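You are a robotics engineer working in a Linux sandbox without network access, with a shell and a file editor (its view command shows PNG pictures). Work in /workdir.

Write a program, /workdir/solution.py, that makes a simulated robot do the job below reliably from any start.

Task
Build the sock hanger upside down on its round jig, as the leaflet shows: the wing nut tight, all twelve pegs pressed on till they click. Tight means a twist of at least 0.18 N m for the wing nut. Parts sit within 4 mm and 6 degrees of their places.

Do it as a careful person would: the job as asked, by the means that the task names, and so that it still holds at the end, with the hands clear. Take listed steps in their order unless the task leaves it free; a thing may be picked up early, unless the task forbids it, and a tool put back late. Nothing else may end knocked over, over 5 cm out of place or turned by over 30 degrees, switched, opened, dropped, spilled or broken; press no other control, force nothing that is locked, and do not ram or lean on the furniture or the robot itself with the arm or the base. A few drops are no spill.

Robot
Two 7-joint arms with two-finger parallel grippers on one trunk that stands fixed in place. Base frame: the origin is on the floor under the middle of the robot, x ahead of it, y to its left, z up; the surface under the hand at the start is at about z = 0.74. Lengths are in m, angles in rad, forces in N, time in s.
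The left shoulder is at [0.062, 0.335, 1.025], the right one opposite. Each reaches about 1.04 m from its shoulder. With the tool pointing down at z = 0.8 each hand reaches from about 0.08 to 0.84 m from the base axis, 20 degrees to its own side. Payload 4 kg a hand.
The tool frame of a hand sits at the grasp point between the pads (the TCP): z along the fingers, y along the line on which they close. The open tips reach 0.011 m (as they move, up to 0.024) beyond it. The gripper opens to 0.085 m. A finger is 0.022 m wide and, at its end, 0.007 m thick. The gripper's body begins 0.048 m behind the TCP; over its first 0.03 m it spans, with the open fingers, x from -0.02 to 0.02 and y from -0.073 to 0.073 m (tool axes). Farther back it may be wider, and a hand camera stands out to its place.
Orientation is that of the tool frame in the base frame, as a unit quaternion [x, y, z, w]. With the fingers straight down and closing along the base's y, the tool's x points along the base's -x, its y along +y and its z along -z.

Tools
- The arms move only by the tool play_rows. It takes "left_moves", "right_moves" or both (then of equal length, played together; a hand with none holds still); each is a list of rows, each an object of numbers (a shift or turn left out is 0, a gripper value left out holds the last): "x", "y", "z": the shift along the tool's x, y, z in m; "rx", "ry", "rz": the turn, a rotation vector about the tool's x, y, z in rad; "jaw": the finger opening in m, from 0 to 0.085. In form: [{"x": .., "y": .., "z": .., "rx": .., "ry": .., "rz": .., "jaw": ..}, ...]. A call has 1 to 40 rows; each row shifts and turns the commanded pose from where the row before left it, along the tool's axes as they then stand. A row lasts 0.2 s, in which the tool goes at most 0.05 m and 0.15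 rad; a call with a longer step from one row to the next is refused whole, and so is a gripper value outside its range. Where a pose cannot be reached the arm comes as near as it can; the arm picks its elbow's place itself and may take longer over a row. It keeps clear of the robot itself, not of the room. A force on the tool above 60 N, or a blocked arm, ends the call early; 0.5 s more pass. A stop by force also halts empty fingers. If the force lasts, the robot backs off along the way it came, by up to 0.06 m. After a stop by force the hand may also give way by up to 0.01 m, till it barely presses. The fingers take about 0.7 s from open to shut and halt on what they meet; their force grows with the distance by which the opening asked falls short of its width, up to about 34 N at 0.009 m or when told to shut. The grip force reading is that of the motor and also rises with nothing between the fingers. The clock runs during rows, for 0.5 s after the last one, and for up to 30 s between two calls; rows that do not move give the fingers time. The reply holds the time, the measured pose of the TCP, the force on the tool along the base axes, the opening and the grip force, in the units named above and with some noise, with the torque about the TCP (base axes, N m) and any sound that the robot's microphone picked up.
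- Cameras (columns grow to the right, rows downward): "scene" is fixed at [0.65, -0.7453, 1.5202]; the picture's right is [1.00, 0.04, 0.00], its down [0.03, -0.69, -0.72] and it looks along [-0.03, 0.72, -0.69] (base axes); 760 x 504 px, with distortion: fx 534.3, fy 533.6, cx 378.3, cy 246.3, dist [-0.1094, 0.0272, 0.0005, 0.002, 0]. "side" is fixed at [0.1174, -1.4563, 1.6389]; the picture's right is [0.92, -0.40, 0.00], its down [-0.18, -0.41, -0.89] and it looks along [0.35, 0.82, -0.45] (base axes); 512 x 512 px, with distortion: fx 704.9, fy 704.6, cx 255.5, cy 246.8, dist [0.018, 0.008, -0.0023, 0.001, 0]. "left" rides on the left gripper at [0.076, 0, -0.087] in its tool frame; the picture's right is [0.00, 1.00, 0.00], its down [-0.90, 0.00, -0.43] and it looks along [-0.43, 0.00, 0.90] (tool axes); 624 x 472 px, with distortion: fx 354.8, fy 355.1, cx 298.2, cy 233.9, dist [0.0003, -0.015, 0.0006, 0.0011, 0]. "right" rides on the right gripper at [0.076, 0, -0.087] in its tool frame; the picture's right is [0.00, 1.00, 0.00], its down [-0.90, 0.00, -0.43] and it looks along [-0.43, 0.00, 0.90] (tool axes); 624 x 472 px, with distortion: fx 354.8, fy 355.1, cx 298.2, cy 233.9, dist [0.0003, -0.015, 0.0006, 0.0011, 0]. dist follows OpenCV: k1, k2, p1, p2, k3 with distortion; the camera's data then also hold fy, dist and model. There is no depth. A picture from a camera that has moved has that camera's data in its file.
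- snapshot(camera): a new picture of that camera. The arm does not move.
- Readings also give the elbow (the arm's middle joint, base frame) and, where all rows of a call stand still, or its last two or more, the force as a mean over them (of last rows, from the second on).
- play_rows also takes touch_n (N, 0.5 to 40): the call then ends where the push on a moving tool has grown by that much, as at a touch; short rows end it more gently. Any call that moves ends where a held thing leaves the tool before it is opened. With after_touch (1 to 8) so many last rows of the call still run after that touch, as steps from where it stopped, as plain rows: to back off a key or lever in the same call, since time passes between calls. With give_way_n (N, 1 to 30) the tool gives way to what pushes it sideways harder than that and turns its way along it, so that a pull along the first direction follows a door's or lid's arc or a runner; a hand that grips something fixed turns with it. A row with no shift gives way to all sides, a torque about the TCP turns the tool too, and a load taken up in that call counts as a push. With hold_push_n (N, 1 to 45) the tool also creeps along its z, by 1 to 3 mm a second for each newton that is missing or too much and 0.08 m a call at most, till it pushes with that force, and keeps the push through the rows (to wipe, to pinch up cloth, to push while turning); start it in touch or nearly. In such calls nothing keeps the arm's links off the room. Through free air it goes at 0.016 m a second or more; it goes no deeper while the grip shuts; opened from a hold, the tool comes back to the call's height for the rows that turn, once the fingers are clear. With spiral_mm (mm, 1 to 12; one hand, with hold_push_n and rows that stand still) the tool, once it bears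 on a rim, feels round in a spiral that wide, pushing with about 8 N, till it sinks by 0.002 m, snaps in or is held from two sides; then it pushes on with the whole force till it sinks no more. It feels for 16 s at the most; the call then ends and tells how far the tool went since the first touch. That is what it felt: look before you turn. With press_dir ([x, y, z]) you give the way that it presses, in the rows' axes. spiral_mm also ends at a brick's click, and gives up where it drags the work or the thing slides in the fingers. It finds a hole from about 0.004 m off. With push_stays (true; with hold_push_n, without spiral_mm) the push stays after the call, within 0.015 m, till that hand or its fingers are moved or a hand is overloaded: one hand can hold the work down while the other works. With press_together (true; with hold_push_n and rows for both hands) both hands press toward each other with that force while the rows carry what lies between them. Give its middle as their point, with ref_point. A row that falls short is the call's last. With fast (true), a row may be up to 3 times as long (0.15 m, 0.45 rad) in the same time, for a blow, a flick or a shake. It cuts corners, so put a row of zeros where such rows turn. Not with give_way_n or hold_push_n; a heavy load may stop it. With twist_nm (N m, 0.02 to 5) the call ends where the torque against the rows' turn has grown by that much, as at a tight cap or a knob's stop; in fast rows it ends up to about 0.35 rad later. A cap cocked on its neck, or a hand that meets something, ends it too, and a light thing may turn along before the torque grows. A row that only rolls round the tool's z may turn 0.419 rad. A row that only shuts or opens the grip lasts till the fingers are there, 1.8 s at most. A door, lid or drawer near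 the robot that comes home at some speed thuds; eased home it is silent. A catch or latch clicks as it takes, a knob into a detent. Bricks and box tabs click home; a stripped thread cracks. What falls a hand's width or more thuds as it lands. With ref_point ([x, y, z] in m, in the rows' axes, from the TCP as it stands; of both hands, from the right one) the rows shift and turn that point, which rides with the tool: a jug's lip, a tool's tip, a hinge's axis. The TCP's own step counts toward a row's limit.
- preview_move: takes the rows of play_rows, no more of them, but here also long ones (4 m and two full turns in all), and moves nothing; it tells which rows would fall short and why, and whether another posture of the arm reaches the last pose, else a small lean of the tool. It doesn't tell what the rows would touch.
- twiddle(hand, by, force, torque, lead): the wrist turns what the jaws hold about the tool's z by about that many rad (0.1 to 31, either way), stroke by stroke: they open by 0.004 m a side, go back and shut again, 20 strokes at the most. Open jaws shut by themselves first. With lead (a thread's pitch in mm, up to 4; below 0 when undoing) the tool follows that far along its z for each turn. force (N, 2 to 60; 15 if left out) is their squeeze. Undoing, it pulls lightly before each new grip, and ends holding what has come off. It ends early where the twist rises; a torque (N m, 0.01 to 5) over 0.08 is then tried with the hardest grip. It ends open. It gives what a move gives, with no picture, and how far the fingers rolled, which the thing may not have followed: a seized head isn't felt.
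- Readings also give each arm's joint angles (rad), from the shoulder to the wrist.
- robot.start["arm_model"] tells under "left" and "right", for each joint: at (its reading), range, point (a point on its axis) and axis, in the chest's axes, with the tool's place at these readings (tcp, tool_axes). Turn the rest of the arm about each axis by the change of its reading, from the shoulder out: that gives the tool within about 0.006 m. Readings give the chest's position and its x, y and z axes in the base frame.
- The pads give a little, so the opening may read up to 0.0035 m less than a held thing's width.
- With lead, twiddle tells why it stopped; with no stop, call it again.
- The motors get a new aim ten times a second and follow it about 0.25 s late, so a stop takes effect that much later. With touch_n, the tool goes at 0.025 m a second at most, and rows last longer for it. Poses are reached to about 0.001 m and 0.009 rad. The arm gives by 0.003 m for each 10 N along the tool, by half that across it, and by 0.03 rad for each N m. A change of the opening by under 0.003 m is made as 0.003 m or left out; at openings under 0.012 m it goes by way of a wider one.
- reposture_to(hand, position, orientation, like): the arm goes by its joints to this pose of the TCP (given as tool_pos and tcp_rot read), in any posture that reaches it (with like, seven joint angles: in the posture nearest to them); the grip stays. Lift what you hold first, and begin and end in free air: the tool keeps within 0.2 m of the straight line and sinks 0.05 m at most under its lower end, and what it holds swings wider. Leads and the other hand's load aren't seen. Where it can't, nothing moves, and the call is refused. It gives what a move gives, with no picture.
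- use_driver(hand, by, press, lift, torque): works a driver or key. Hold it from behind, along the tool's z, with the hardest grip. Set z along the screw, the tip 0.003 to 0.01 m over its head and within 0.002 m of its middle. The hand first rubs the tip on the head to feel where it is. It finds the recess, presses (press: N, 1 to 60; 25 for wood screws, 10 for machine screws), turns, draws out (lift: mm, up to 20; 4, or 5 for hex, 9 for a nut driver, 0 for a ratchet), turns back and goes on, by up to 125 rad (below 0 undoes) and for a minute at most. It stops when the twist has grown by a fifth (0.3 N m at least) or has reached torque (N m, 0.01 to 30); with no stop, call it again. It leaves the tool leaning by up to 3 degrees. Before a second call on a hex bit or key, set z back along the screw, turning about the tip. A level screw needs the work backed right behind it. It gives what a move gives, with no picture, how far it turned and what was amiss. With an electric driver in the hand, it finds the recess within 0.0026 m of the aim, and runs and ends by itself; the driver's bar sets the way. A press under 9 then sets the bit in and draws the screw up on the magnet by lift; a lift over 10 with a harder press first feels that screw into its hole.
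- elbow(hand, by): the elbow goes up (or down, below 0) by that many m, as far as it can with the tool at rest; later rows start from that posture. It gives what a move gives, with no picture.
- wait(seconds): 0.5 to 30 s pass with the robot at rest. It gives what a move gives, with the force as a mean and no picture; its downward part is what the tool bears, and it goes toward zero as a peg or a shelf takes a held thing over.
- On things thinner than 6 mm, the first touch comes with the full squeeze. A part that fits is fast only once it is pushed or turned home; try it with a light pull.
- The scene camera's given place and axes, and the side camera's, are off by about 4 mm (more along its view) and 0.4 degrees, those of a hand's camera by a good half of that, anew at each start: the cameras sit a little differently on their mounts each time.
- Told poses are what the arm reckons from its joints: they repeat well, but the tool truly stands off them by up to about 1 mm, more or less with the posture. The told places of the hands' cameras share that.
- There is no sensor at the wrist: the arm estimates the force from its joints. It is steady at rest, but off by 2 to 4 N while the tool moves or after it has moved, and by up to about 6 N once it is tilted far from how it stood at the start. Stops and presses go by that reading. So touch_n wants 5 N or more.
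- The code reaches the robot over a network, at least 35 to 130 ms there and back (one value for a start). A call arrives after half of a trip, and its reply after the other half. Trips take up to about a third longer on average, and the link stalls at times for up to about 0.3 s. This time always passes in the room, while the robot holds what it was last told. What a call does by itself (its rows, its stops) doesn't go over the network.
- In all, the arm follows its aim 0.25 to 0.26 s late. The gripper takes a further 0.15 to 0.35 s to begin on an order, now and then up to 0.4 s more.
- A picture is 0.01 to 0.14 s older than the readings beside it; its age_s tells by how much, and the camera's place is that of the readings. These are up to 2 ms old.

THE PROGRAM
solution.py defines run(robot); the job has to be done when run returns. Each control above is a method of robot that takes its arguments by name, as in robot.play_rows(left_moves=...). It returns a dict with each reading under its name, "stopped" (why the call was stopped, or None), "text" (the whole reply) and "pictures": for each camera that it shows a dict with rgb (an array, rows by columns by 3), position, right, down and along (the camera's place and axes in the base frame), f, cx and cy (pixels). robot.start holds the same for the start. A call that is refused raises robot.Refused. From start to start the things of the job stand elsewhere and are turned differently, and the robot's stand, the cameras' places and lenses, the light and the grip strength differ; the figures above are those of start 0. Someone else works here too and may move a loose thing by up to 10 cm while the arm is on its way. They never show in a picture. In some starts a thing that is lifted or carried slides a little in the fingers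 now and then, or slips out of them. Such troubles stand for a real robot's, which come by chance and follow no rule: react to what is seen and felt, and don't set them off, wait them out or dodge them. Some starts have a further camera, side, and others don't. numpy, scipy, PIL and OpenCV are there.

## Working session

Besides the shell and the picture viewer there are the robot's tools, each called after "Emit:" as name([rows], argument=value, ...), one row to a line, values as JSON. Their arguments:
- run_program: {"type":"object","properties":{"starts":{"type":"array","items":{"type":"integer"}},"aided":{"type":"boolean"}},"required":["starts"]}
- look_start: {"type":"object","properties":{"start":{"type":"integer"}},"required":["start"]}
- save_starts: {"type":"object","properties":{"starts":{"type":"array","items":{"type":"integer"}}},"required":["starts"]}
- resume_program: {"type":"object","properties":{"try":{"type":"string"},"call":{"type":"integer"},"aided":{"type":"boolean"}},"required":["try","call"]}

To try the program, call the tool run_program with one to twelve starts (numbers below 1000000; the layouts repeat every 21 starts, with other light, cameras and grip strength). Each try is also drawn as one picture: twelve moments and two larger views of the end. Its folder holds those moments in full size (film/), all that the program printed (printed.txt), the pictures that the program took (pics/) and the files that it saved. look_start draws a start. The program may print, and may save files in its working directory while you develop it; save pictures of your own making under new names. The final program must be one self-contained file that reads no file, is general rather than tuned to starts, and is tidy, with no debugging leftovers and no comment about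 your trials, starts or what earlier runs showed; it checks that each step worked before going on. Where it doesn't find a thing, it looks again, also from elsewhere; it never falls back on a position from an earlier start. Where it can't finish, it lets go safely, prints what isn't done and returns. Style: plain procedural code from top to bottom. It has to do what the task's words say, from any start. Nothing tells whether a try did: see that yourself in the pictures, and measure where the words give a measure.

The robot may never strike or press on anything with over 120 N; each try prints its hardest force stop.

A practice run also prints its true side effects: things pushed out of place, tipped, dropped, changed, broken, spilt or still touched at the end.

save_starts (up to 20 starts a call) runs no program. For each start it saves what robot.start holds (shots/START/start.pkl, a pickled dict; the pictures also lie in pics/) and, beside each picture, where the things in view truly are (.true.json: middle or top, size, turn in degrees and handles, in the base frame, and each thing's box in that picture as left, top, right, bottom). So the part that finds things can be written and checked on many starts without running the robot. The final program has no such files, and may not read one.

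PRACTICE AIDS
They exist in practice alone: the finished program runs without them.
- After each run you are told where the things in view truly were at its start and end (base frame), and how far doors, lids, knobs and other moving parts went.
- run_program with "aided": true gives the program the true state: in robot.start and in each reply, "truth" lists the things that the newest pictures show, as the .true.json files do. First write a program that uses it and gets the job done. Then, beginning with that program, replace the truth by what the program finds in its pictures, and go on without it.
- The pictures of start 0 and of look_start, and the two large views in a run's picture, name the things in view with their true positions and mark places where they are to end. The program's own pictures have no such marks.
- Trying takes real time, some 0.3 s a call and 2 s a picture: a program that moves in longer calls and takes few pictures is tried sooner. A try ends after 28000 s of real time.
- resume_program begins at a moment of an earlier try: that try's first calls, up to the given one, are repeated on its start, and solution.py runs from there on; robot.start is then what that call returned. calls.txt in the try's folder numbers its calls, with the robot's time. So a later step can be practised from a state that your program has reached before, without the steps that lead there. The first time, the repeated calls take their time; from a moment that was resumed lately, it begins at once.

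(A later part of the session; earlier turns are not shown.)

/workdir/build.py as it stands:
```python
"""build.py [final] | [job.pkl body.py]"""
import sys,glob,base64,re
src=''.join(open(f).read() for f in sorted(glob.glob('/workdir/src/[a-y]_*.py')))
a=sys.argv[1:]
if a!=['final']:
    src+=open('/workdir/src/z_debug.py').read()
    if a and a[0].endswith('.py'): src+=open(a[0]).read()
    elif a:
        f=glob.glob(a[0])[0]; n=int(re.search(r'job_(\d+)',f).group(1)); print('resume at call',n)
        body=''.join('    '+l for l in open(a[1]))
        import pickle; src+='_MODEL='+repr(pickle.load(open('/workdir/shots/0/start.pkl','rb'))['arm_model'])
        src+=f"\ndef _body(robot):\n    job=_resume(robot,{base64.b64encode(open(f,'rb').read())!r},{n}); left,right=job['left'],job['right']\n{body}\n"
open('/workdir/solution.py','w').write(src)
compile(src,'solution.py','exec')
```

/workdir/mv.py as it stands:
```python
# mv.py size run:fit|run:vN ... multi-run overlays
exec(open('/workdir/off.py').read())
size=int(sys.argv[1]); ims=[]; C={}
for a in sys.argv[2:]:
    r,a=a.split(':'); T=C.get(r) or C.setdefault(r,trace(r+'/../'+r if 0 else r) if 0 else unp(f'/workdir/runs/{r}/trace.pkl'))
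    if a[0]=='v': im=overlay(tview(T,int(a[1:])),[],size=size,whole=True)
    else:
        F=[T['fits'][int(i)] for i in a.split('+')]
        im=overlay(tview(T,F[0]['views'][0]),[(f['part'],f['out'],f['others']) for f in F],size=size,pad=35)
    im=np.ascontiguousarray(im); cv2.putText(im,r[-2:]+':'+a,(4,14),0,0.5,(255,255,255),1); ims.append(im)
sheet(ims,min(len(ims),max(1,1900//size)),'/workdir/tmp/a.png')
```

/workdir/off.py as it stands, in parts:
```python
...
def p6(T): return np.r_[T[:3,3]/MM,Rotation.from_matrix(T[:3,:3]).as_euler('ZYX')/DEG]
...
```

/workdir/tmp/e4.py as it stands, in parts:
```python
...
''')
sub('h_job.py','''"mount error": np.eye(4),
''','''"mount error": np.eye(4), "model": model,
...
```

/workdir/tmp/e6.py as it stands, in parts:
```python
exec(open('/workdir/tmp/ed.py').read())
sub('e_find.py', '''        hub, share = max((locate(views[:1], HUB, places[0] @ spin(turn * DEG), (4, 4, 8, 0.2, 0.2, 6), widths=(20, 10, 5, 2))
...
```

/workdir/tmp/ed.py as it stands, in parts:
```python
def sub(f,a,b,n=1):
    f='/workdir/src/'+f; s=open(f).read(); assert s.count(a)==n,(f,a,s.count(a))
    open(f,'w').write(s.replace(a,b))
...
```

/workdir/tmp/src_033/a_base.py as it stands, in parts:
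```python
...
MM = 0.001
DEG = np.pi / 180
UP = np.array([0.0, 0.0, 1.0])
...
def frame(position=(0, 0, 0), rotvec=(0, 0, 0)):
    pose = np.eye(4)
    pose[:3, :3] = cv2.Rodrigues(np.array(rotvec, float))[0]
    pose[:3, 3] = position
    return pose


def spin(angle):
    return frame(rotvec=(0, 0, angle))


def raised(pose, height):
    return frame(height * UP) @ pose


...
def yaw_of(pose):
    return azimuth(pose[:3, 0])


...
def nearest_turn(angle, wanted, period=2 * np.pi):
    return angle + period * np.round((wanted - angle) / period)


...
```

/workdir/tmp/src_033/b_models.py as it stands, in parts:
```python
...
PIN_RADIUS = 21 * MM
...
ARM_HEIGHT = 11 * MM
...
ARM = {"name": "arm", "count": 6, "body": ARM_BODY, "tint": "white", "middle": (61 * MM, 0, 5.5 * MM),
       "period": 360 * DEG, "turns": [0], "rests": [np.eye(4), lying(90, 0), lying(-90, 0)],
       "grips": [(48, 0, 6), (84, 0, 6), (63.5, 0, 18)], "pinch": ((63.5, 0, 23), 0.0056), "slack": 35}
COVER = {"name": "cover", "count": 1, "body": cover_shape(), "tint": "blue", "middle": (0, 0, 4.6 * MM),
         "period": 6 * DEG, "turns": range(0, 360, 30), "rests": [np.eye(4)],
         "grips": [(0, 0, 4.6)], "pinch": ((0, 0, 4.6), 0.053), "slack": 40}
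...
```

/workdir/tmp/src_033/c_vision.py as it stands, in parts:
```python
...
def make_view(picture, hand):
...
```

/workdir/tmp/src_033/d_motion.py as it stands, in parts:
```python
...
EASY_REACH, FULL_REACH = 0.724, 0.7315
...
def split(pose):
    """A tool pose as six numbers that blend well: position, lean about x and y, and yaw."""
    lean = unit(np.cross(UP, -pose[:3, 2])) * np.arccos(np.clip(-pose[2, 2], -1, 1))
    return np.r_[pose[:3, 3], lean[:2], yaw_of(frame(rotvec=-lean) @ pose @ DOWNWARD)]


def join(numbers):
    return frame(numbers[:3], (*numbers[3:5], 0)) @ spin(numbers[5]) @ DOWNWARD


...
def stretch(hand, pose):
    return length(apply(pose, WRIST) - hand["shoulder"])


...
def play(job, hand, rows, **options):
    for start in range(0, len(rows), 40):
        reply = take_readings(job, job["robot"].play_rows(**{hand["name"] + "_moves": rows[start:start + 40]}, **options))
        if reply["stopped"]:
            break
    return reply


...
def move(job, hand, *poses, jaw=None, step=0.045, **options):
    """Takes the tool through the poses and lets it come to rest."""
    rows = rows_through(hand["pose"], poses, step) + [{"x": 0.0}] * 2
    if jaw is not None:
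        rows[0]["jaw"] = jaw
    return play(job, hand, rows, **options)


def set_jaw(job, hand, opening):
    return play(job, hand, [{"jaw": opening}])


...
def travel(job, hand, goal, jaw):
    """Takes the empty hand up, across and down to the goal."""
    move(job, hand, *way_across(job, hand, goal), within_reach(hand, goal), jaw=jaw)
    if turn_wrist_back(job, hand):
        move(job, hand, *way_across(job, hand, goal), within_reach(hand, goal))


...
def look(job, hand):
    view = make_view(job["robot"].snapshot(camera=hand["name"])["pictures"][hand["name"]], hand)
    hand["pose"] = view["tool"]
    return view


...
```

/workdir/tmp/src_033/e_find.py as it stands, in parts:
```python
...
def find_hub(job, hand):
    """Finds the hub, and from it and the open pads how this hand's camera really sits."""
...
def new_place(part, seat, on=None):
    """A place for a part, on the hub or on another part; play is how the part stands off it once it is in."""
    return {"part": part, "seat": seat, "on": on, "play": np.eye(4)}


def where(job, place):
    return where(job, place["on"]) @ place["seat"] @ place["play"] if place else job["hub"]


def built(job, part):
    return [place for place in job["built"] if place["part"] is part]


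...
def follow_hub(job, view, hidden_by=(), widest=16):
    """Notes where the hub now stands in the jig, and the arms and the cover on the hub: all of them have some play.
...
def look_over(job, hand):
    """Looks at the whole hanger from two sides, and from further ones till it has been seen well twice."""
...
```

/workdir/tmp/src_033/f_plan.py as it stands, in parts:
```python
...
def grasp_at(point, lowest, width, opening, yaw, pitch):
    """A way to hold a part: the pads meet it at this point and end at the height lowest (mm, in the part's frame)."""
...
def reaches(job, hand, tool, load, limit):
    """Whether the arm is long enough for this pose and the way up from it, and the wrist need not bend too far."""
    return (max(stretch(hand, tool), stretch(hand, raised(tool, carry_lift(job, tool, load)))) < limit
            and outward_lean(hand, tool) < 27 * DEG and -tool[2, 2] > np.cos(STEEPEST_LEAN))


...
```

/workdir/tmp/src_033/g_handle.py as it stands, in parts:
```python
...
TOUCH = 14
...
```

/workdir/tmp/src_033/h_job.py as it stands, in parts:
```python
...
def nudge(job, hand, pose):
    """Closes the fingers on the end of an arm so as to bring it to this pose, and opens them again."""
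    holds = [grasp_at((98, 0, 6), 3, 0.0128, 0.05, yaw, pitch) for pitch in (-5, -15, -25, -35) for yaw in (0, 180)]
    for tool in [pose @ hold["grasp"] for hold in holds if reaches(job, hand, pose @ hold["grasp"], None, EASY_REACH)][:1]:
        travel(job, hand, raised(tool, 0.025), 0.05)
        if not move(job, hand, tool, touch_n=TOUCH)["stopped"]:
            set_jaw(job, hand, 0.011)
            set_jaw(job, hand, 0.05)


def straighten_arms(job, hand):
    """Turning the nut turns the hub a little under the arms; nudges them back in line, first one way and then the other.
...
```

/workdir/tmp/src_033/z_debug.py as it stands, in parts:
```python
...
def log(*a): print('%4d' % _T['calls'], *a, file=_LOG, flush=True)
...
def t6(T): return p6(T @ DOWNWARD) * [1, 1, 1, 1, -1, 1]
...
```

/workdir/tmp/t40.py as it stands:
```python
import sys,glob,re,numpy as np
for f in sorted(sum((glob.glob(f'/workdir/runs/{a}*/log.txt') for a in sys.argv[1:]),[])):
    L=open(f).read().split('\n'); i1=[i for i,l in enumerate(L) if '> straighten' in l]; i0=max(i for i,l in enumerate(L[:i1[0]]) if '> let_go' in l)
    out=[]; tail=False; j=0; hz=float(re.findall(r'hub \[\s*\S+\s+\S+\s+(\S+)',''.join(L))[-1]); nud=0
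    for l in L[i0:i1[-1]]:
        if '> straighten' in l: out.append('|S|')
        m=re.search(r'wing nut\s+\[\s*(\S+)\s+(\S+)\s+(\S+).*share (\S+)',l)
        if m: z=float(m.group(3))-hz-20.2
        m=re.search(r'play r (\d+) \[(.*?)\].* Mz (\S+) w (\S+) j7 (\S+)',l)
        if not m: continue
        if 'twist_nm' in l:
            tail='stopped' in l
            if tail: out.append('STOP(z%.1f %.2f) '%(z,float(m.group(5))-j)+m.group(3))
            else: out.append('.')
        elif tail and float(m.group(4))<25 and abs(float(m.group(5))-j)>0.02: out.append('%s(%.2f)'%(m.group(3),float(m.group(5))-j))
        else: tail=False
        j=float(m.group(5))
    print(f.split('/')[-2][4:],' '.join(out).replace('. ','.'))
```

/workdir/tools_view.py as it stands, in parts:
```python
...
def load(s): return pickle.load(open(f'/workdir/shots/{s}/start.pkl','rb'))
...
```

```bash
cd /workdir && cat > tmp/t50.py <<'E'
# replay the hub/arm tracking on the saved pictures of a final-build try
exec(open('/workdir/off.py').read())
from PIL import Image
run=sys.argv[1]; lo,hi=int(sys.argv[2]),int(sys.argv[3])
files=[f for f in sorted(glob.glob(f'/workdir/runs/{run}/pics/*.png')) if '/000_' not in f]
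calls=[int(l.split()[0]) for l in open(f'/workdir/runs/{run}/calls.txt') if 'snapshot' in l]
def pic(f):
    c=json.load(open(f[:-3]+'json')); c['rgb']=np.array(Image.open(f).convert('RGB')); return c
R=[(n,f) for n,f in zip(calls,files) if 'right' in f]
hand={'mount error':np.eye(4),'opening':0.085,'name':'right'}
job={'table':0.74,'built':[],'loose':[],'hub':frame((0.6853,0,0.8225))@spin(30*DEG)}
it=iter(R)
def look_from(*a,**k):
    return make_view(pic(next(it)[1]),hand)
find_hub(job,hand); print('hub',p6(job['hub']))
job['hub']=frame(job['hub'][:3,3])@spin(nearest_turn(yaw_of(job['hub']),30*DEG,60*DEG))
job['built']=[new_place(ARM, spin(k*60*DEG)@frame((PIN_RADIUS,0,0))) for k in range(6)]+[new_place(COVER, frame(ARM_HEIGHT*UP))]
for n,f in R:
    if lo<=n<=hi:
        v=make_view(pic(f),hand); s=follow_hub(job,v,widest=30)
        print(n,f[-13:-10],'cam',(v['tool'][:3,3]/MM).round(),'hub',p6(job['hub'])[[0,1,3]],np.array([yaw_of(t['play'])/DEG for t in built(job,ARM)]).round(1),''.join('%d'%min(9,x*10) for x in s))
E
python tmp/t50.py 033_start64 215 470
```

```text
hub [684.96  -0.11 822.72  30.1    0.     0.  ]
215 250 cam [684.   1. 907.] hub [684.04   0.56  30.36] [ 0.1 -1.1 -0.3  0.1  0.4 -0. ] 79967125
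221 256 cam [686.   1. 876.] hub [685.29   0.25  28.71] [2.  1.2 2.  2.1 1.8 1.5] 65328985
227 263 cam [685.  -0. 875.] hub [685.61  -1.06  31.23] [-0.  -1.4 -0.8 -1.6 -1.5 -0.9] 78099685
233 269 cam [686.   0. 874.] hub [685.27   0.19  28.89] [2.3 0.9 2.1 1.9 1.4 1.3] 69839995
239 276 cam [686.  -1. 874.] hub [685.59  -1.48  28.6 ] [2.9 1.3 2.3 1.4 1.8 2.3] 89324795
245 282 cam [686.  -1. 874.] hub [686.08  -1.76  30.16] [ 1.3 -0.3  0.8 -0.7 -0.3  0.5] 79827994
251 289 cam [686.  -2. 872.] hub [685.3   -2.19  28.72] [3.1 1.  2.2 0.8 1.6 2.2] 79825985
257 295 cam [686.  -1. 873.] hub [685.16  -0.17  27.69] [3.4 2.1 4.1 3.  3.1 2.5] 79825994
263 302 cam [686.  -0. 872.] hub [685.55  -1.22  29.82] [ 1.6 -0.1  2.2 -0.2  0.4  0.5] 79815995
269 308 cam [685.  -1. 871.] hub [685.05  -0.94  28.  ] [3.4 1.7 4.2 1.9 2.8 2.6] 79824995
275 315 cam [686.  -1. 870.] hub [685.23  -0.75  27.93] [3.4 1.9 4.4 2.2 2.9 2.5] 79825985
283 323 cam [626.  37. 951.] hub [685.03  -0.46  31.45] [-1.  -1.4  0.4 -1.9 -1.1 -1.6] 59121995
285 326 cam [681. -71. 951.] hub [684.7    0.25  32.82] [-2.7 -2.9 -1.  -3.3 -2.6 -3.3] 77981193
307 349 cam [624.  37. 951.] hub [685.19  -0.56  33.5 ] [-0.2 -0.2 -1.8 -0.7 -0.7 -0.8] 78222993
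309 351 cam [682. -71. 951.] hub [684.67   0.23  33.2 ] [-0.  -0.2 -1.4 -0.2 -0.3 -0.4] 67982283
312 354 cam [685.   0. 870.] hub [685.29  -0.04  32.97] [ 0.4  0.5 -1.1 -0.  -0.1 -0.1] 68619476
318 361 cam [685.  -1. 870.] hub [684.71  -0.99  27.45] [5.8 5.7 4.7 5.8 5.8 5.9] 79935995
329 372 cam [685.  -1. 869.] hub [684.78  -0.66  26.49] [6.4 7.1 6.  6.5 5.7 6.3] 76858194
331 374 cam [625.  37. 951.] hub [685.62  -0.97  26.29] [6.9 7.  6.  6.8 6.9 6.8] 78868993
333 377 cam [683. -72. 951.] hub [684.59   0.15  26.19] [6.9 6.9 6.2 7.1 7.1 6.9] 77996893
359 404 cam [623.  37. 950.] hub [685.19  -0.75  25.04] [8.1 2.6 2.6 3.5 3.  2.9] 69928993
361 406 cam [684. -72. 951.] hub [684.78   0.21  25.6 ] [7.3 1.9 2.1 3.  2.5 2. ] 77999993
387 434 cam [624.  37. 952.] hub [685.48  -0.49  25.37] [ 7.4  0.3 -0.1  0.  -0.2  0.3] 79812994
389 436 cam [683. -71. 950.] hub [684.84   0.44  25.67] [ 7.  -0.2 -0.3 -0.4 -0.5 -0.3] 77988793
395 442 cam [629.  30. 949.] hub [685.27  -0.94  25.72] [ 6.9 -0.  -0.4 -0.3 -0.5 -0.2] 79818993
397 444 cam [683. -71. 951.] hub [684.55  -0.04  25.76] [ 6.7 -0.3 -0.4 -0.3 -0.4 -0.3] 69998893
403 450 cam [629.  30. 948.] hub [685.28  -1.43  25.77] [ 6.6 -0.2 -0.4 -0.4 -0.5 -0.2] 79817993
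405 453 cam [683. -72. 951.] hub [684.86  -0.58  25.86] [ 6.4 -0.5 -0.5 -0.4 -0.5 -0.5] 68999993
411 459 cam [629.  29. 948.] hub [685.31  -1.52  25.83] [ 6.3 -0.3 -0.5 -0.4 -0.5 -0.3] 89919894
413 461 cam [682. -72. 951.] hub [684.78  -0.83  25.78] [ 6.3 -0.3 -0.4 -0.3 -0.4 -0.4] 77999993
415 463 cam [ 666. -192.  865.] hub [684.69  -5.19  25.72] [ 6.3 -0.3 -0.4 -0.3 -0.5 -0.4] 00000900
425 473 cam [624.  36. 950.] hub [685.77  -1.86  25.7 ] [ 6.5 -0.1 -0.4 -0.3 -0.4 -0.2] 69929993
427 476 cam [683. -72. 951.] hub [684.58  -0.61  25.74] [ 6.3 -0.3 -0.4 -0.3 -0.4 -0.3] 68999793
429 478 cam [ 706. -344.  917.] hub [684.5    0.07  25.71] [ 6.3 -0.3 -0.4 -0.3 -0.3 -0.3] 00004800
431 480 cam [ 672. -244.  953.] hub [684.46  -0.16  25.67] [ 6.3 -0.3 -0.4 -0.3 -0.3 -0.3] 00000800
433 482 cam [ 569. -226.  919.] hub [684.49  -1.13  25.85] [ 6.3 -0.3 -0.4 -0.3 -0.2 -0.3] 00000600
435 484 cam [ 727. -334.  919.] hub [684.99   0.23  25.39] [ 6.3 -0.3 -0.4 -0.1 -0.2 -0.3] 00004900
437 486 cam [ 739. -244.  952.] hub [684.52  -0.39  25.42] [ 6.3 -0.3 -0.4 -0.1 -0.  -0.3] 00000700
439 488 cam [ 636. -224.  919.] hub [684.85  -1.46  25.5 ] [ 6.3 -0.3 -0.4 -0.1 -0.1 -0.3] 00000800
441 491 cam [ 613. -246.  864.] hub [685.08  -0.12  25.46] [ 6.3 -0.3 -0.4 -0.1 -0.2 -0.3] 00000900
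449 499 cam [754.  39. 940.] hub [684.8   -1.72  25.53] [ 6.5  0.2 -0.4 -0.1 -0.4 -0.1] 16600020
451 501 cam [753.  38. 921.] hub [684.93  -1.8   25.26] [ 6.9  0.6 -0.4 -0.1 -0.4  0.1] 27400020
459 509 cam [742.  32. 930.] hub [684.59  -1.28  25.82] [ 6.9  0.7 -7.7  0.4  0.5  0.2] 58615354
461 511 cam [ 555. -245.  865.] hub [684.84   0.02  25.71] [ 6.9  0.7 -7.7  0.4  0.3  0.2] 00000800
469 519 cam [689.  77. 948.] hub [684.9   -1.48  27.03] [ 5.4 -1.  -1.  -1.6 -0.3  0.4] 25660200
```

```bash
cd /workdir && cat >> tmp/t50.py <<'E'
print('MOUNT',hand['mount error'].round(6).tolist())
E
python tmp/t50.py 033_start64 0 0; sed -n 330,396p runs/033_start64/calls.txt | awk '{printf "%s@%s:%s ", $1,$2,substr($4,1,4)}'; ls runs/029_start44/*straight*; python tmp/t40.py 029 030 2>&1 | cut -c1-250; python sm.py 029 030 | cut -d'|' -f1
```

```text
hub [684.96  -0.11 822.72  30.1    0.     0.  ]
MOUNT [[0.999999, 0.000278, 0.001566, -0.002311], [-0.000282, 0.999996, 0.002692, 0.000142], [-0.001565, -0.002693, 0.999995, 0.005199], [0.0, 0.0, 0.0, 1.0]]
330@649.0:play 331@649.0:snap 332@654.8:play 333@654.9:snap 334@658.0:play 335@659.9:play 336@661.7:play 337@663.0:play 338@666.6:play 339@668.5:play 340@670.1:play 341@671.8:play 342@675.0:play 343@676.9:play 344@678.7:play 345@680.0:play 346@682.6:play 347@684.6:play 348@686.3:play 349@687.7:play 350@691.2:play 351@693.2:play 352@694.5:play 353@696.3:play 354@699.9:play 355@701.8:play 356@703.2:play 357@704.5:play 358@709.5:play 359@709.5:snap 360@715.4:play 361@715.4:snap 362@718.9:play 363@720.8:play 364@722.4:play 365@723.7:play 366@727.3:play 367@729.3:play 368@731.3:play 369@733.1:play 370@736.2:play 371@738.1:play 372@739.7:play 373@741.5:play 374@744.0:play 375@746.0:play 376@747.9:play 377@749.2:play 378@752.8:play 379@754.8:play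 380@756.3:play 381@758.1:play 382@761.6:play 383@763.6:play 384@765.4:play 385@766.7:play 386@771.7:play 387@771.7:snap 388@777.5:play 389@777.5:snap 390@782.1:play 391@784.1:play 392@785.6:play 393@787.2:play 394@790.5:play 395@790.6:snap 396@796.4:play runs/029_start44/job_0346_straighten_arms.pkl
runs/029_start44/job_0368_straighten_arms.pkl
start15 ............STOP(z1.3 -1.16) -0.18 -0.15(0.38) |S| STOP(z-0.4 -0.40) 0.1 0.29(-0.08) 0.16(-0.10) 0.29(-0.09) 0.35(-0.10) 0.36(-0.10) 0.41(-0.09) 0.48(-0.10)
start21 ............STOP(z0.3 -1.14) 0.1 -0.07(0.39) |S| STOP(z-0.8 -0.19) -0.11 0.0(-0.09) 0.12(-0.09) 0.18(-0.10) 0.14(-0.09) 0.3(-0.10) 0.4(-0.10) 0.32(-0.09) 0.33(-0.10) 0.34(-0.10) 0.46(-0.10) 0.54(-0.09)
start35 ..STOP(z7.0 -2.50) 0.03 .........STOP(z2.1 -0.72) 0.01 -0.16(0.39) |S| STOP(z0.2 -0.46) -0.15 0.12(-0.09) 0.49(-0.09) 0.34(-0.09) 0.17(-0.10) 0.19(-0.10) 0.18(-0.10) 0.11(-0.10) -0.01(-0.10) 0.18(-0.09) 0.35(-0.09) 0.41(-0.10) STOP(z0.2 -0.39
start38 .STOP(z7.3 -1.71) 0.21 ..STOP(z6.2 -1.00) 0.04 ....STOP(z4.0 -2.82) 0.02 0.13(0.38) |S| ...STOP(z1.1 -0.94) 0.17 0.59(-0.09) 0.51(-0.10)
start39 ............STOP(z1.1 -0.96) 0.16 0.0(0.39) |S| STOP(z-0.8 -1.22) -0.18 0.11(-0.09) 0.45(-0.09) 0.5(-0.10) 0.45(-0.10) 0.57(-0.09) 0.63(-0.10)
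start44 ............STOP(z0.9 -1.06) -0.05 0.0(0.39) |S| STOP(z-0.6 -0.58) 0.0 0.21(-0.09) 0.27(-0.10) 0.18(-0.10) 0.3(-0.10) 0.33(-0.10) 0.28(-0.10) 0.37(-0.10) 0.51(-0.10) 0.58(-0.10)
start45 ............STOP(z1.3 -1.24) 0.03 -0.08(0.38) |S| STOP(z-0.4 -0.39) 0.08 0.35(-0.09) 0.34(-0.10) 0.25(-0.10) 0.3(-0.10) 0.39(-0.10) 0.31(-0.10) 0.42(-0.10) 0.48(-0.10)
start46 ............STOP(z2.6 -1.33) 0.18 -0.02(0.38) |S| STOP(z0.3 -0.58) 0.01 0.2(-0.09) 0.43(-0.09) 0.49(-0.10)
start47 ............STOP(z1.6 -1.25) -0.22 0.09(0.38) |S| STOP(z0.4 -0.41) 0.15 0.59(-0.08) 0.58(-0.09)
start48 ............STOP(z-0.1 -0.34) 0.09 0.09(0.40) |S| STOP(z-0.5 -1.23) -0.04 0.0(-0.09) 0.4(-0.09) 0.57(-0.10)
start49 ..........STOP(z1.2 -0.47) 0.03 0.07(0.39) |S| .STOP(z0.8 -2.22) 0.04 -0.02(-0.10) 0.06(-0.10) 0.0(-0.10) 0.09(-0.10) 0.02(-0.09) 0.06(-0.10) -0.04(-0.10) 0.08(-0.09) 0.04(-0.10) -0.14(-0.10) 0.12(-0.10) STOP(z-0.1 -1.10) -0.04 0.1(-0.09) 0.2
start8 ............STOP(z0.9 -1.03) -0.01 -0.12(0.38) |S| STOP(z-0.6 -0.74) 0.08 0.15(-0.08) 0.32(-0.10) 0.39(-0.10) 0.46(-0.10)
Traceback (most recent call last):
  File "/workdir/tmp/t40.py", line 3, in <module>
    L=open(f).read().split('\n'); i1=[i for i,l in enumerate(L) if '> straighten' in l]; i0=max(i for i,l in enumerate(L[:i1[0]]) if '> let_go' in l)
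                                                                                                                          ~~^^^
IndexError: list index out of range
029_start15 W1884 ok19 snaps12/12 skew  0.5 -0.1 -0.3 0.4 0.8 -0.9 > 0.1 0.1 -0.5 0.7 0.9 -0.  
029_start21 W1874 ok19 snaps12/12 skew  0.1 2.6 -0.6 0.5 -2. -0.7 > -0.8 -0.5 -0.9 -0. -1.1 -0.3 
029_start35 W1626 ok19 snaps12/12 skew -0.5 0.1 -0.2 0.2 -1.5 0.6 > -1. 0.4 0.2 -0.3 -1.1 1.1 
029_start38 W1804 ok19 snaps12/12 skew 6.6 5.9 6.1 5.7 5.7 4.9 > -0.1 1. -0. -0.3 -0.2 0.1 
029_start39 W1619 ok19 snaps12/12 skew -0.4 -0.3 -1.3 -0.4 0.2 -0.4 > -1. -0.1 -1.1 -0.6 0.3 -0.2 
029_start44 W1938 ok19 snaps12/12 skew  0.3 2.1 0.1 0.4 -1.6 0.9 > 0.1 0.8 0.2 0.4 -1.2 0.4 
029_start45 W2188 ok19 snaps12/12 skew -1.7 -1.4 -0.3 -0.4 -0.9 -0.1 > -0.9 -0.9 0.6 -0.1 -0.1 0.3 
029_start46 W1781 ok19 snaps12/12 skew  0.6 0.7 -0.3 0.2 0. -0.1 > 0.8 1.1 0.5 -0.1 -0.2 -0.9 
029_start47 W2047 ok19 snaps12/12 skew  0.7 0.7 1.1 -0.4 -1.2 0.2 > 0.7 1. 1.5 0. -0. 0.4 
029_start48 W1808 ok19 snaps12/12 skew -0.1 -0.8 -1.5 -0.4 0. 0.6 > -0.9 -0.7 -1.2 -0.6 -0.2 -0.1 
029_start49 W1767 ok19 snaps12/12 skew 4.5 2.9 1.8 1.7 3.4 0.5 > 0.4 0.5 1.1 1.3 1.4 1.  
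029_start8 W1725 ok19 snaps12/12 skew  0.5 0.3 -0.1 -0.1 0.6 -1.3 > 0.2 0.7 0.7 0.4 0.9 -0.2 
030_start50 W4228 ok7 snaps0/0 skew  
030_start51 W4331 ok19 snaps12/12 skew -0.9 0.4 -1.2 -0.9 -1.4 -0.3 > 0.1 1.1 -0. 0.4 0.3 0.4 
030_start52 W3157 ok19 snaps12/12 skew -0.7 -3.2 -1. -2.6 -1.1 -1.2 > -1.3 -1.2 -1.4 -0.3 -1.5 -1.4 
030_start53 W3787 ok16 snaps9/9 skew  0.1 -0.2 -0.4 -0.1 -0.4 -0.8 > -0. 0.1 -0.2 0.3 -0.2 -0.2 
030_start54 W4831 ok19 snaps12/12 skew 3.2 3.3 3.4 4.4 4.3 3.1 > 0.1 -0.1 0.2 0. -0.2 -0.1 
030_start55 W4173 ok18 snaps11/11 skew  0.3 0. 0.9 2.9 0.3 -0.7 > 0.3 0.3 1.3 0.5 0.3 -0.2 
030_start56 W3112 ok19 snaps12/12 skew -2. 0.1 -1.9 -0.7 -0.5 -0.6 > -1.3 0.5 -1.3 -0.6 0.4 -0.2 
030_start57 W3445 ok19 snaps12/12 skew  1.2 -1.1 0.1 -0.6 -0.7 -1.9 > 1.1 -0.6 -0.1 0.1 0.2 -0.5 
030_start58 W2650 ok19 snaps12/12 skew  1.3 -0.4 -1.3 3.3 0.6 0. > 0. -0.8 -1.5 0.7 0.2 -1.1 
030_start59 W2939 ok19 snaps12/12 skew -0.3 -0.6 -0.9 -1.4 -0.3 -0.3 > -0.3 -0.2 -0.6 -0.5 0.2 -0.3 
030_start60 W2747 ok19 snaps12/12 skew  0.7 -0.1 0.1 0.5 1.3 1.5 > 1. 0.1 0.7 0.1 1.1 1.3 
030_start61 W4874 ok19 snaps12/12 skew 4. 2.7 2.7 1.3 2.1 4. > 0.4 -0.3 1.5 1.2 1.1 0.4 
```

```bash
cd /workdir && cat > tmp/body.py <<'E'
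hand = right
hand['mount error'] = np.array([[0.999999, 0.000278, 0.001566, -0.002311], [-0.000282, 0.999996, 0.002692, 0.000142], [-0.001565, -0.002693, 0.999995, 0.005199], [0.0, 0.0, 0.0, 1.0]])
job['hub'] = frame((0.685, 0, 0.8227)) @ spin(25.6 * DEG); job['table'] = 0.7402
job['built'] = [new_place(ARM, spin(k*60*DEG)@frame((PIN_RADIUS,0,0))) for k in range(6)]+[new_place(COVER, frame(ARM_HEIGHT*UP))]
job['built'][0]['play'] = spin(7 * DEG)
look_over(job, hand)
arm = job['built'][0]
def pic(tag):
    v = look(job, hand); log(tag, 'v', v['id']); follow_hub(job, v)
for more in (7, 9):
    pose = where(job, arm) @ spin(-more * DEG)
    holds = [grasp_at((98, 0, 6), 3, 0.0128, 0.05, yaw, pitch) for pitch in (-5, -15, -25, -35) for yaw in (0, 180)]
    tool = [pose @ hold["grasp"] for hold in holds if reaches(job, hand, pose @ hold["grasp"], None, EASY_REACH)][0]
    log('tool', t6(tool), [round(float(stretch(hand, pose @ hold["grasp"])), 3) for hold in holds])
    travel(job, hand, raised(tool, 0.025), 0.05)
    move(job, hand, tool, touch_n=TOUCH); pic('down')
    set_jaw(job, hand, 0.011); pic('shut')
    play(job, hand, [{'x': 0.0}] * 4)
    set_jaw(job, hand, 0.05); pic('open')
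    look_over(job, hand)
E
python build.py 'runs/029_start44/job_0368_straighten_arms.pkl' tmp/body.py
```

```text
resume at call 368
```

Emit:
resume_program(try="033_start64", call=389)

```text
start 64: the program ran to its end; ended at 832 s after 28 calls; force stops 0; side effects: none; picture: runs/034_start64/film.png
truly, at the start (base frame, m): hanger arm middle [0.53, 0.276, 0.75], turned 83.0 degrees; hanger arm middle [0.593, 0.237, 0.75], turned 93.0 degrees; hanger arm middle [0.631, 0.308, 0.75], turned 84.0 degrees; hanger arm middle [0.688, 0.231, 0.75], turned 87.0 degrees; hanger arm middle [0.723, 0.25, 0.75], turned 89.0 degrees; hanger arm middle [0.778, 0.25, 0.75], turned 89.0 degrees; hub cover middle [0.758, -0.192, 0.744], turned -67.0 degrees; hanger peg middle [0.555, -0.218, 0.784], turned -90.0 degrees; hanger peg middle [0.555, -0.266, 0.784], turned -90.0 degrees; hanger peg middle [0.555, -0.314, 0.784], turned -90.0 degrees; hanger peg middle [0.555, -0.362, 0.784], turned -90.0 degrees; hanger peg middle [0.61, -0.218, 0.784], turned -90.0 degrees; hanger peg middle [0.61, -0.266, 0.784], turned -90.0 degrees; hanger peg middle [0.61, -0.314, 0.784], turned -90.0 degrees; hanger peg middle [0.61, -0.362, 0.784], turned -90.0 degrees; hanger peg middle [0.665, -0.218, 0.784], turned -90.0 degrees
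truly, at the end (base frame, m): hanger arm middle [0.756, 0.04, 0.833], turned 32.0 degrees; hanger arm middle [0.618, 0.045, 0.833], turned 145.0 degrees; hanger arm middle [0.752, -0.048, 0.833], turned -35.0 degrees; hanger arm middle [0.691, 0.08, 0.833], turned 85.0 degrees; hanger arm middle [0.611, -0.037, 0.833], turned -155.0 degrees; hanger arm middle [0.678, -0.083, 0.833], turned -95.0 degrees; hub cover middle [0.684, -0.001, 0.838], turned 21.0 degrees; hanger peg middle [0.555, -0.218, 0.784], turned -90.0 degrees; hanger peg middle [0.555, -0.266, 0.784], turned -90.0 degrees; hanger peg middle [0.555, -0.314, 0.784], turned -90.0 degrees; hanger peg middle [0.555, -0.362, 0.784], turned -90.0 degrees; hanger peg middle [0.61, -0.218, 0.784], turned -90.0 degrees; hanger peg middle [0.61, -0.266, 0.784], turned -90.0 degrees; hanger peg middle [0.61, -0.314, 0.784], turned -90.0 degrees; hanger peg middle [0.61, -0.362, 0.784], turned -90.0 degrees; hanger peg middle [0.665, -0.218, 0.784], turned -90.0 degrees
```

```bash
cd /workdir && cut -c1-220 runs/034_start64/log.txt; python mv.py 620 034_start64:v2 034_start64:v3 034_start64:v4 034_start64:v7 034_start64:v8 034_start64:v9
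```

```text
 368 > look_over right
 369     play r 24 [624.4  37.8 952.  147.7 -21.9   0. ] F [-1.5, -1.5, -0.5] Mz -0.08 w 85.2 j7 -1.115 t 782.9 W793 q0.7/-0.2/1.3   
 370   hub v0 [685.3  -0.6  25.8] [ 7.  -0.1 -0.5 -0.4 -0.7 -0.3] s 79522994
 371     play r 24 [683.  -71.2 950.1 -92.3 -22.1  -0. ] F [0.9, 0.6, 0.4] Mz 0.0 w 85.2 j7 1.339 t 788.7 W797 q-0.1/-0.3/1.3   
 372   hub v1 [684.6   0.4  25.7] [ 6.9 -0.3 -0.4 -0.4 -0.6 -0.4] s 67999793
 372 tool [ 786.    48.7  851.4 -154.4  -25.     0. ] [0.864, 0.809, 0.917, 0.753, 0.969, 0.696, 1.017, 0.642]
 373     play r 15 [ 786.1   48.8  876.7 -154.3  -25.     0.1] F [0.5, 0.1, -2.7] Mz -0.15 w 50.4 j7 0.065 t 793.1 W801 q0.3/-0.3/1.0   
 374     play r 3 [ 785.9   49.6  851.5 -154.3  -25.3   -0.2] F [1.1, -0.8, 1.1] Mz 0.08 w 50.4 j7 0.077 t 795.1 W802 q0.3/-0.3/0.9 {'touch_n': 14}  
 375 down v 2
 375   hub v2 [684.4  -1.5  25.5] [ 7.2 -0.3 -0.4 -0.4 -0.6 -0.4] s 09000000
 376     play r 1 [ 781.8   57.7  852.7 -153.6  -25.2   -0.5] F [-4.3, 6.5, -0.5] Mz 0.16 w 14.4 j7 0.082 t 796.9 W807 q0.3/-0.3/0.9   
 377 shut v 3
 377   hub v3 [684.6  -1.2  25.2] [ 6.9 -0.3 -0.4 -0.4 -0.6 -0.4] s 09000000
 378     play r 4 [ 781.9   57.3  852.7 -153.6  -25.2   -0.5] F [-4.5, 6.2, -0.2] Mz 0.18 w 14.4 j7 0.084 t 798.6 W815 q0.3/-0.3/0.9   
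 379     play r 1 [ 782.    57.2  852.2 -153.7  -25.2   -0.4] F [1.6, 0.7, -0.4] Mz 0.02 w 50.4 j7 0.08 t 800.1 W819 q0.3/-0.3/0.9   
 380 open v 4
 380   hub v4 [684.5  -1.5  25.4] [ 7.2 -0.3 -0.4 -0.4 -0.6 -0.4] s 09000000
 380 > look_over right
 381     play r 15 [627.5  31.2 949.5 147.2 -22.4   0. ] F [0.0, -0.2, -0.8] Mz -0.13 w 85.2 j7 -1.115 t 804.0 W822 q0.7/-0.2/1.3   
 382   hub v5 [685.4  -1.1  25.6] [ 7.  -0.  -0.3 -0.2 -0.4  0. ] s 78811994
 383     play r 24 [681.9 -71.4 950.8 -92.8 -22.2  -0.4] F [1.4, -0.3, 0.2] Mz 0.17 w 85.2 j7 1.335 t 809.8 W827 q-0.1/-0.3/1.3   
 384   hub v6 [684.7  -0.1  25.8] [ 6.7 -0.3 -0.4 -0.3 -0.4 -0.3] s 77998693
 384 tool [ 787.4   45.1  851.4 -156.5  -25.     0. ] [0.863, 0.809, 0.916, 0.753, 0.968, 0.696, 1.016, 0.642]
 385     play r 16 [ 787.6   45.4  876.  -156.3  -25.1    0.2] F [0.6, 0.5, -0.5] Mz -0.05 w 49.9 j7 0.03 t 814.6 W830 q0.3/-0.3/1.0   
 386     play r 3 [ 787.1   44.8  851.2 -156.5  -24.7   -0.2] F [-0.7, -0.7, 1.3] Mz -0.15 w 49.9 j7 0.037 t 816.5 W831 q0.3/-0.3/0.9 {'touch_n': 14}  
 387 down v 7
 387   hub v7 [684.5  -1.3  25.6] [ 6.9 -0.3 -0.4 -0.3 -0.4 -0.3] s 08000000
 388     play r 1 [ 781.8   55.7  853.3 -156.1  -24.8   -1. ] F [-5.7, 7.4, 1.4] Mz 0.0 w 14.9 j7 0.04 t 818.6 W838 q0.3/-0.3/0.9   
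 389 shut v 8
 389   hub v8 [684.7  -2.   25.1] [ 6.7 -0.3 -0.4 -0.3 -0.4 -0.3] s 08000000
 390     play r 4 [ 781.9   55.1  853.1 -156.2  -24.8   -0.9] F [-5.6, 6.9, 1.7] Mz 0.01 w 14.9 j7 0.04 t 820.3 W846 q0.3/-0.3/0.9   
 391     play r 1 [ 782.1   55.   852.8 -156.3  -24.8   -1. ] F [1.1, -0.6, 0.0] Mz 0.05 w 50.4 j7 0.038 t 822.0 W850 q0.3/-0.3/0.9   
 392 open v 9
 392   hub v9 [684.5  -2.3  25.3] [ 6.9 -0.3 -0.4 -0.3 -0.4 -0.3] s 09000000
 392 > look_over right
 393     play r 14 [628.1  29.3 948.9 146.8 -23.    0.3] F [0.7, -1.8, -0.2] Mz 0.04 w 85.2 j7 -1.121 t 825.7 W853 q0.7/-0.2/1.3   
 394   hub v10 [685.3  -1.9  25.7] [ 6.5 -0.1 -0.3 -0.3 -0.4 -0.1] s 89818993
 395     play r 24 [682.5 -72.4 949.9 -92.4 -22.   -0.5] F [0.4, 2.0, 1.1] Mz 0.05 w 85.2 j7 1.342 t 831.5 W857 q-0.1/-0.3/1.3   
 396   hub v11 [684.9  -1.   25.7] [ 6.3 -0.3 -0.3 -0.1 -0.3 -0.2] s 78999893
```

View /workdir/tmp/a.png

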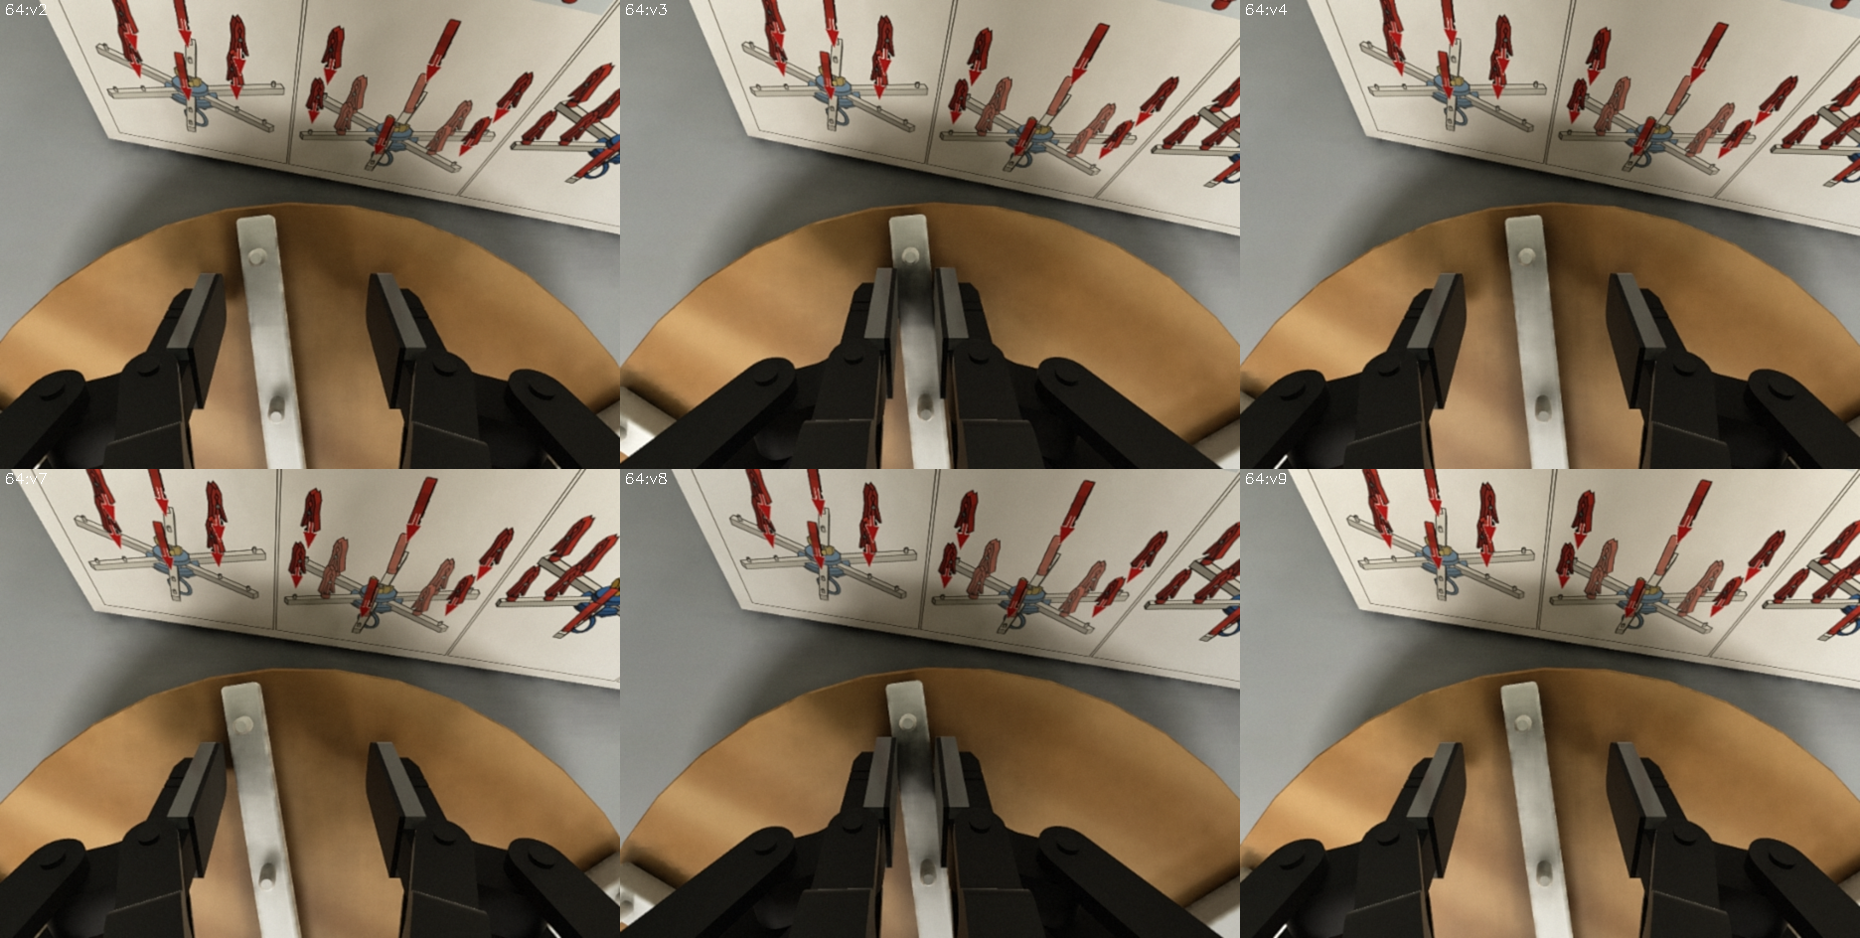

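```bash
cd /workdir && cat > tmp/e7.py <<'E'
exec(open('/workdir/tmp/ed.py').read())
sub('h_job.py', '''            set_jaw(job, hand, 0.011)
            set_jaw(job, hand, 0.05)
''', '''            set_jaw(job, hand, 0.011)
            move(job, hand, tool, step=0.003, touch_n=TOUCH)
            set_jaw(job, hand, 0.05)
''')
sub('h_job.py', '''"""Closes the fingers on the end of an arm so as to bring it to this pose, and opens them again."""''',
 '''"""Closes the fingers on the end of an arm, pushes it gently to this pose, and opens them again."""''')
E
python tmp/e7.py && cat > tmp/body.py <<'E'
hand = right
hand['mount error'] = np.array([[0.999999, 0.000278, 0.001566, -0.002311], [-0.000282, 0.999996, 0.002692, 0.000142], [-0.001565, -0.002693, 0.999995, 0.005199], [0.0, 0.0, 0.0, 1.0]])
job['hub'] = frame((0.685, 0, 0.8227)) @ spin(26.3 * DEG); job['table'] = 0.7402
job['built'] = [new_place(ARM, spin(k*60*DEG)@frame((PIN_RADIUS,0,0))) for k in range(6)]+[new_place(COVER, frame(ARM_HEIGHT*UP))]
for a in job['built'][:6]: a['play'] = spin(6.8 * DEG)
straighten_arms(job, hand)
E
python build.py 'runs/029_start44/job_0368_straighten_arms.pkl' tmp/body.py
```

```text
resume at call 368
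```

Emit:
resume_program(try="033_start64", call=329)

```text
start 64: the program ran to its end; ended at 778 s after 62 calls; force stops 0; side effects: none; picture: runs/035_start64/film.png
truly, at the start (base frame, m): hanger arm middle [0.53, 0.276, 0.75], turned 83.0 degrees; hanger arm middle [0.593, 0.237, 0.75], turned 93.0 degrees; hanger arm middle [0.631, 0.308, 0.75], turned 84.0 degrees; hanger arm middle [0.688, 0.231, 0.75], turned 87.0 degrees; hanger arm middle [0.723, 0.25, 0.75], turned 89.0 degrees; hanger arm middle [0.778, 0.25, 0.75], turned 89.0 degrees; hub cover middle [0.758, -0.192, 0.744], turned -67.0 degrees; hanger peg middle [0.555, -0.218, 0.784], turned -90.0 degrees; hanger peg middle [0.555, -0.266, 0.784], turned -90.0 degrees; hanger peg middle [0.555, -0.314, 0.784], turned -90.0 degrees; hanger peg middle [0.555, -0.362, 0.784], turned -90.0 degrees; hanger peg middle [0.61, -0.218, 0.784], turned -90.0 degrees; hanger peg middle [0.61, -0.266, 0.784], turned -90.0 degrees; hanger peg middle [0.61, -0.314, 0.784], turned -90.0 degrees; hanger peg middle [0.61, -0.362, 0.784], turned -90.0 degrees; hanger peg middle [0.665, -0.218, 0.784], turned -90.0 degrees
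truly, at the end (base frame, m): hanger arm middle [0.759, 0.035, 0.833], turned 27.0 degrees; hanger arm middle [0.617, 0.044, 0.833], turned 146.0 degrees; hanger arm middle [0.752, -0.048, 0.833], turned -35.0 degrees; hanger arm middle [0.692, 0.08, 0.833], turned 85.0 degrees; hanger arm middle [0.611, -0.038, 0.833], turned -154.0 degrees; hanger arm middle [0.678, -0.083, 0.833], turned -95.0 degrees; hub cover middle [0.684, -0.001, 0.838], turned 21.0 degrees; hanger peg middle [0.555, -0.218, 0.784], turned -90.0 degrees; hanger peg middle [0.555, -0.266, 0.784], turned -90.0 degrees; hanger peg middle [0.555, -0.314, 0.784], turned -90.0 degrees; hanger peg middle [0.555, -0.362, 0.784], turned -90.0 degrees; hanger peg middle [0.61, -0.218, 0.784], turned -90.0 degrees; hanger peg middle [0.61, -0.266, 0.784], turned -90.0 degrees; hanger peg middle [0.61, -0.314, 0.784], turned -90.0 degrees; hanger peg middle [0.61, -0.362, 0.784], turned -90.0 degrees; hanger peg middle [0.665, -0.218, 0.784], turned -90.0 degrees
```

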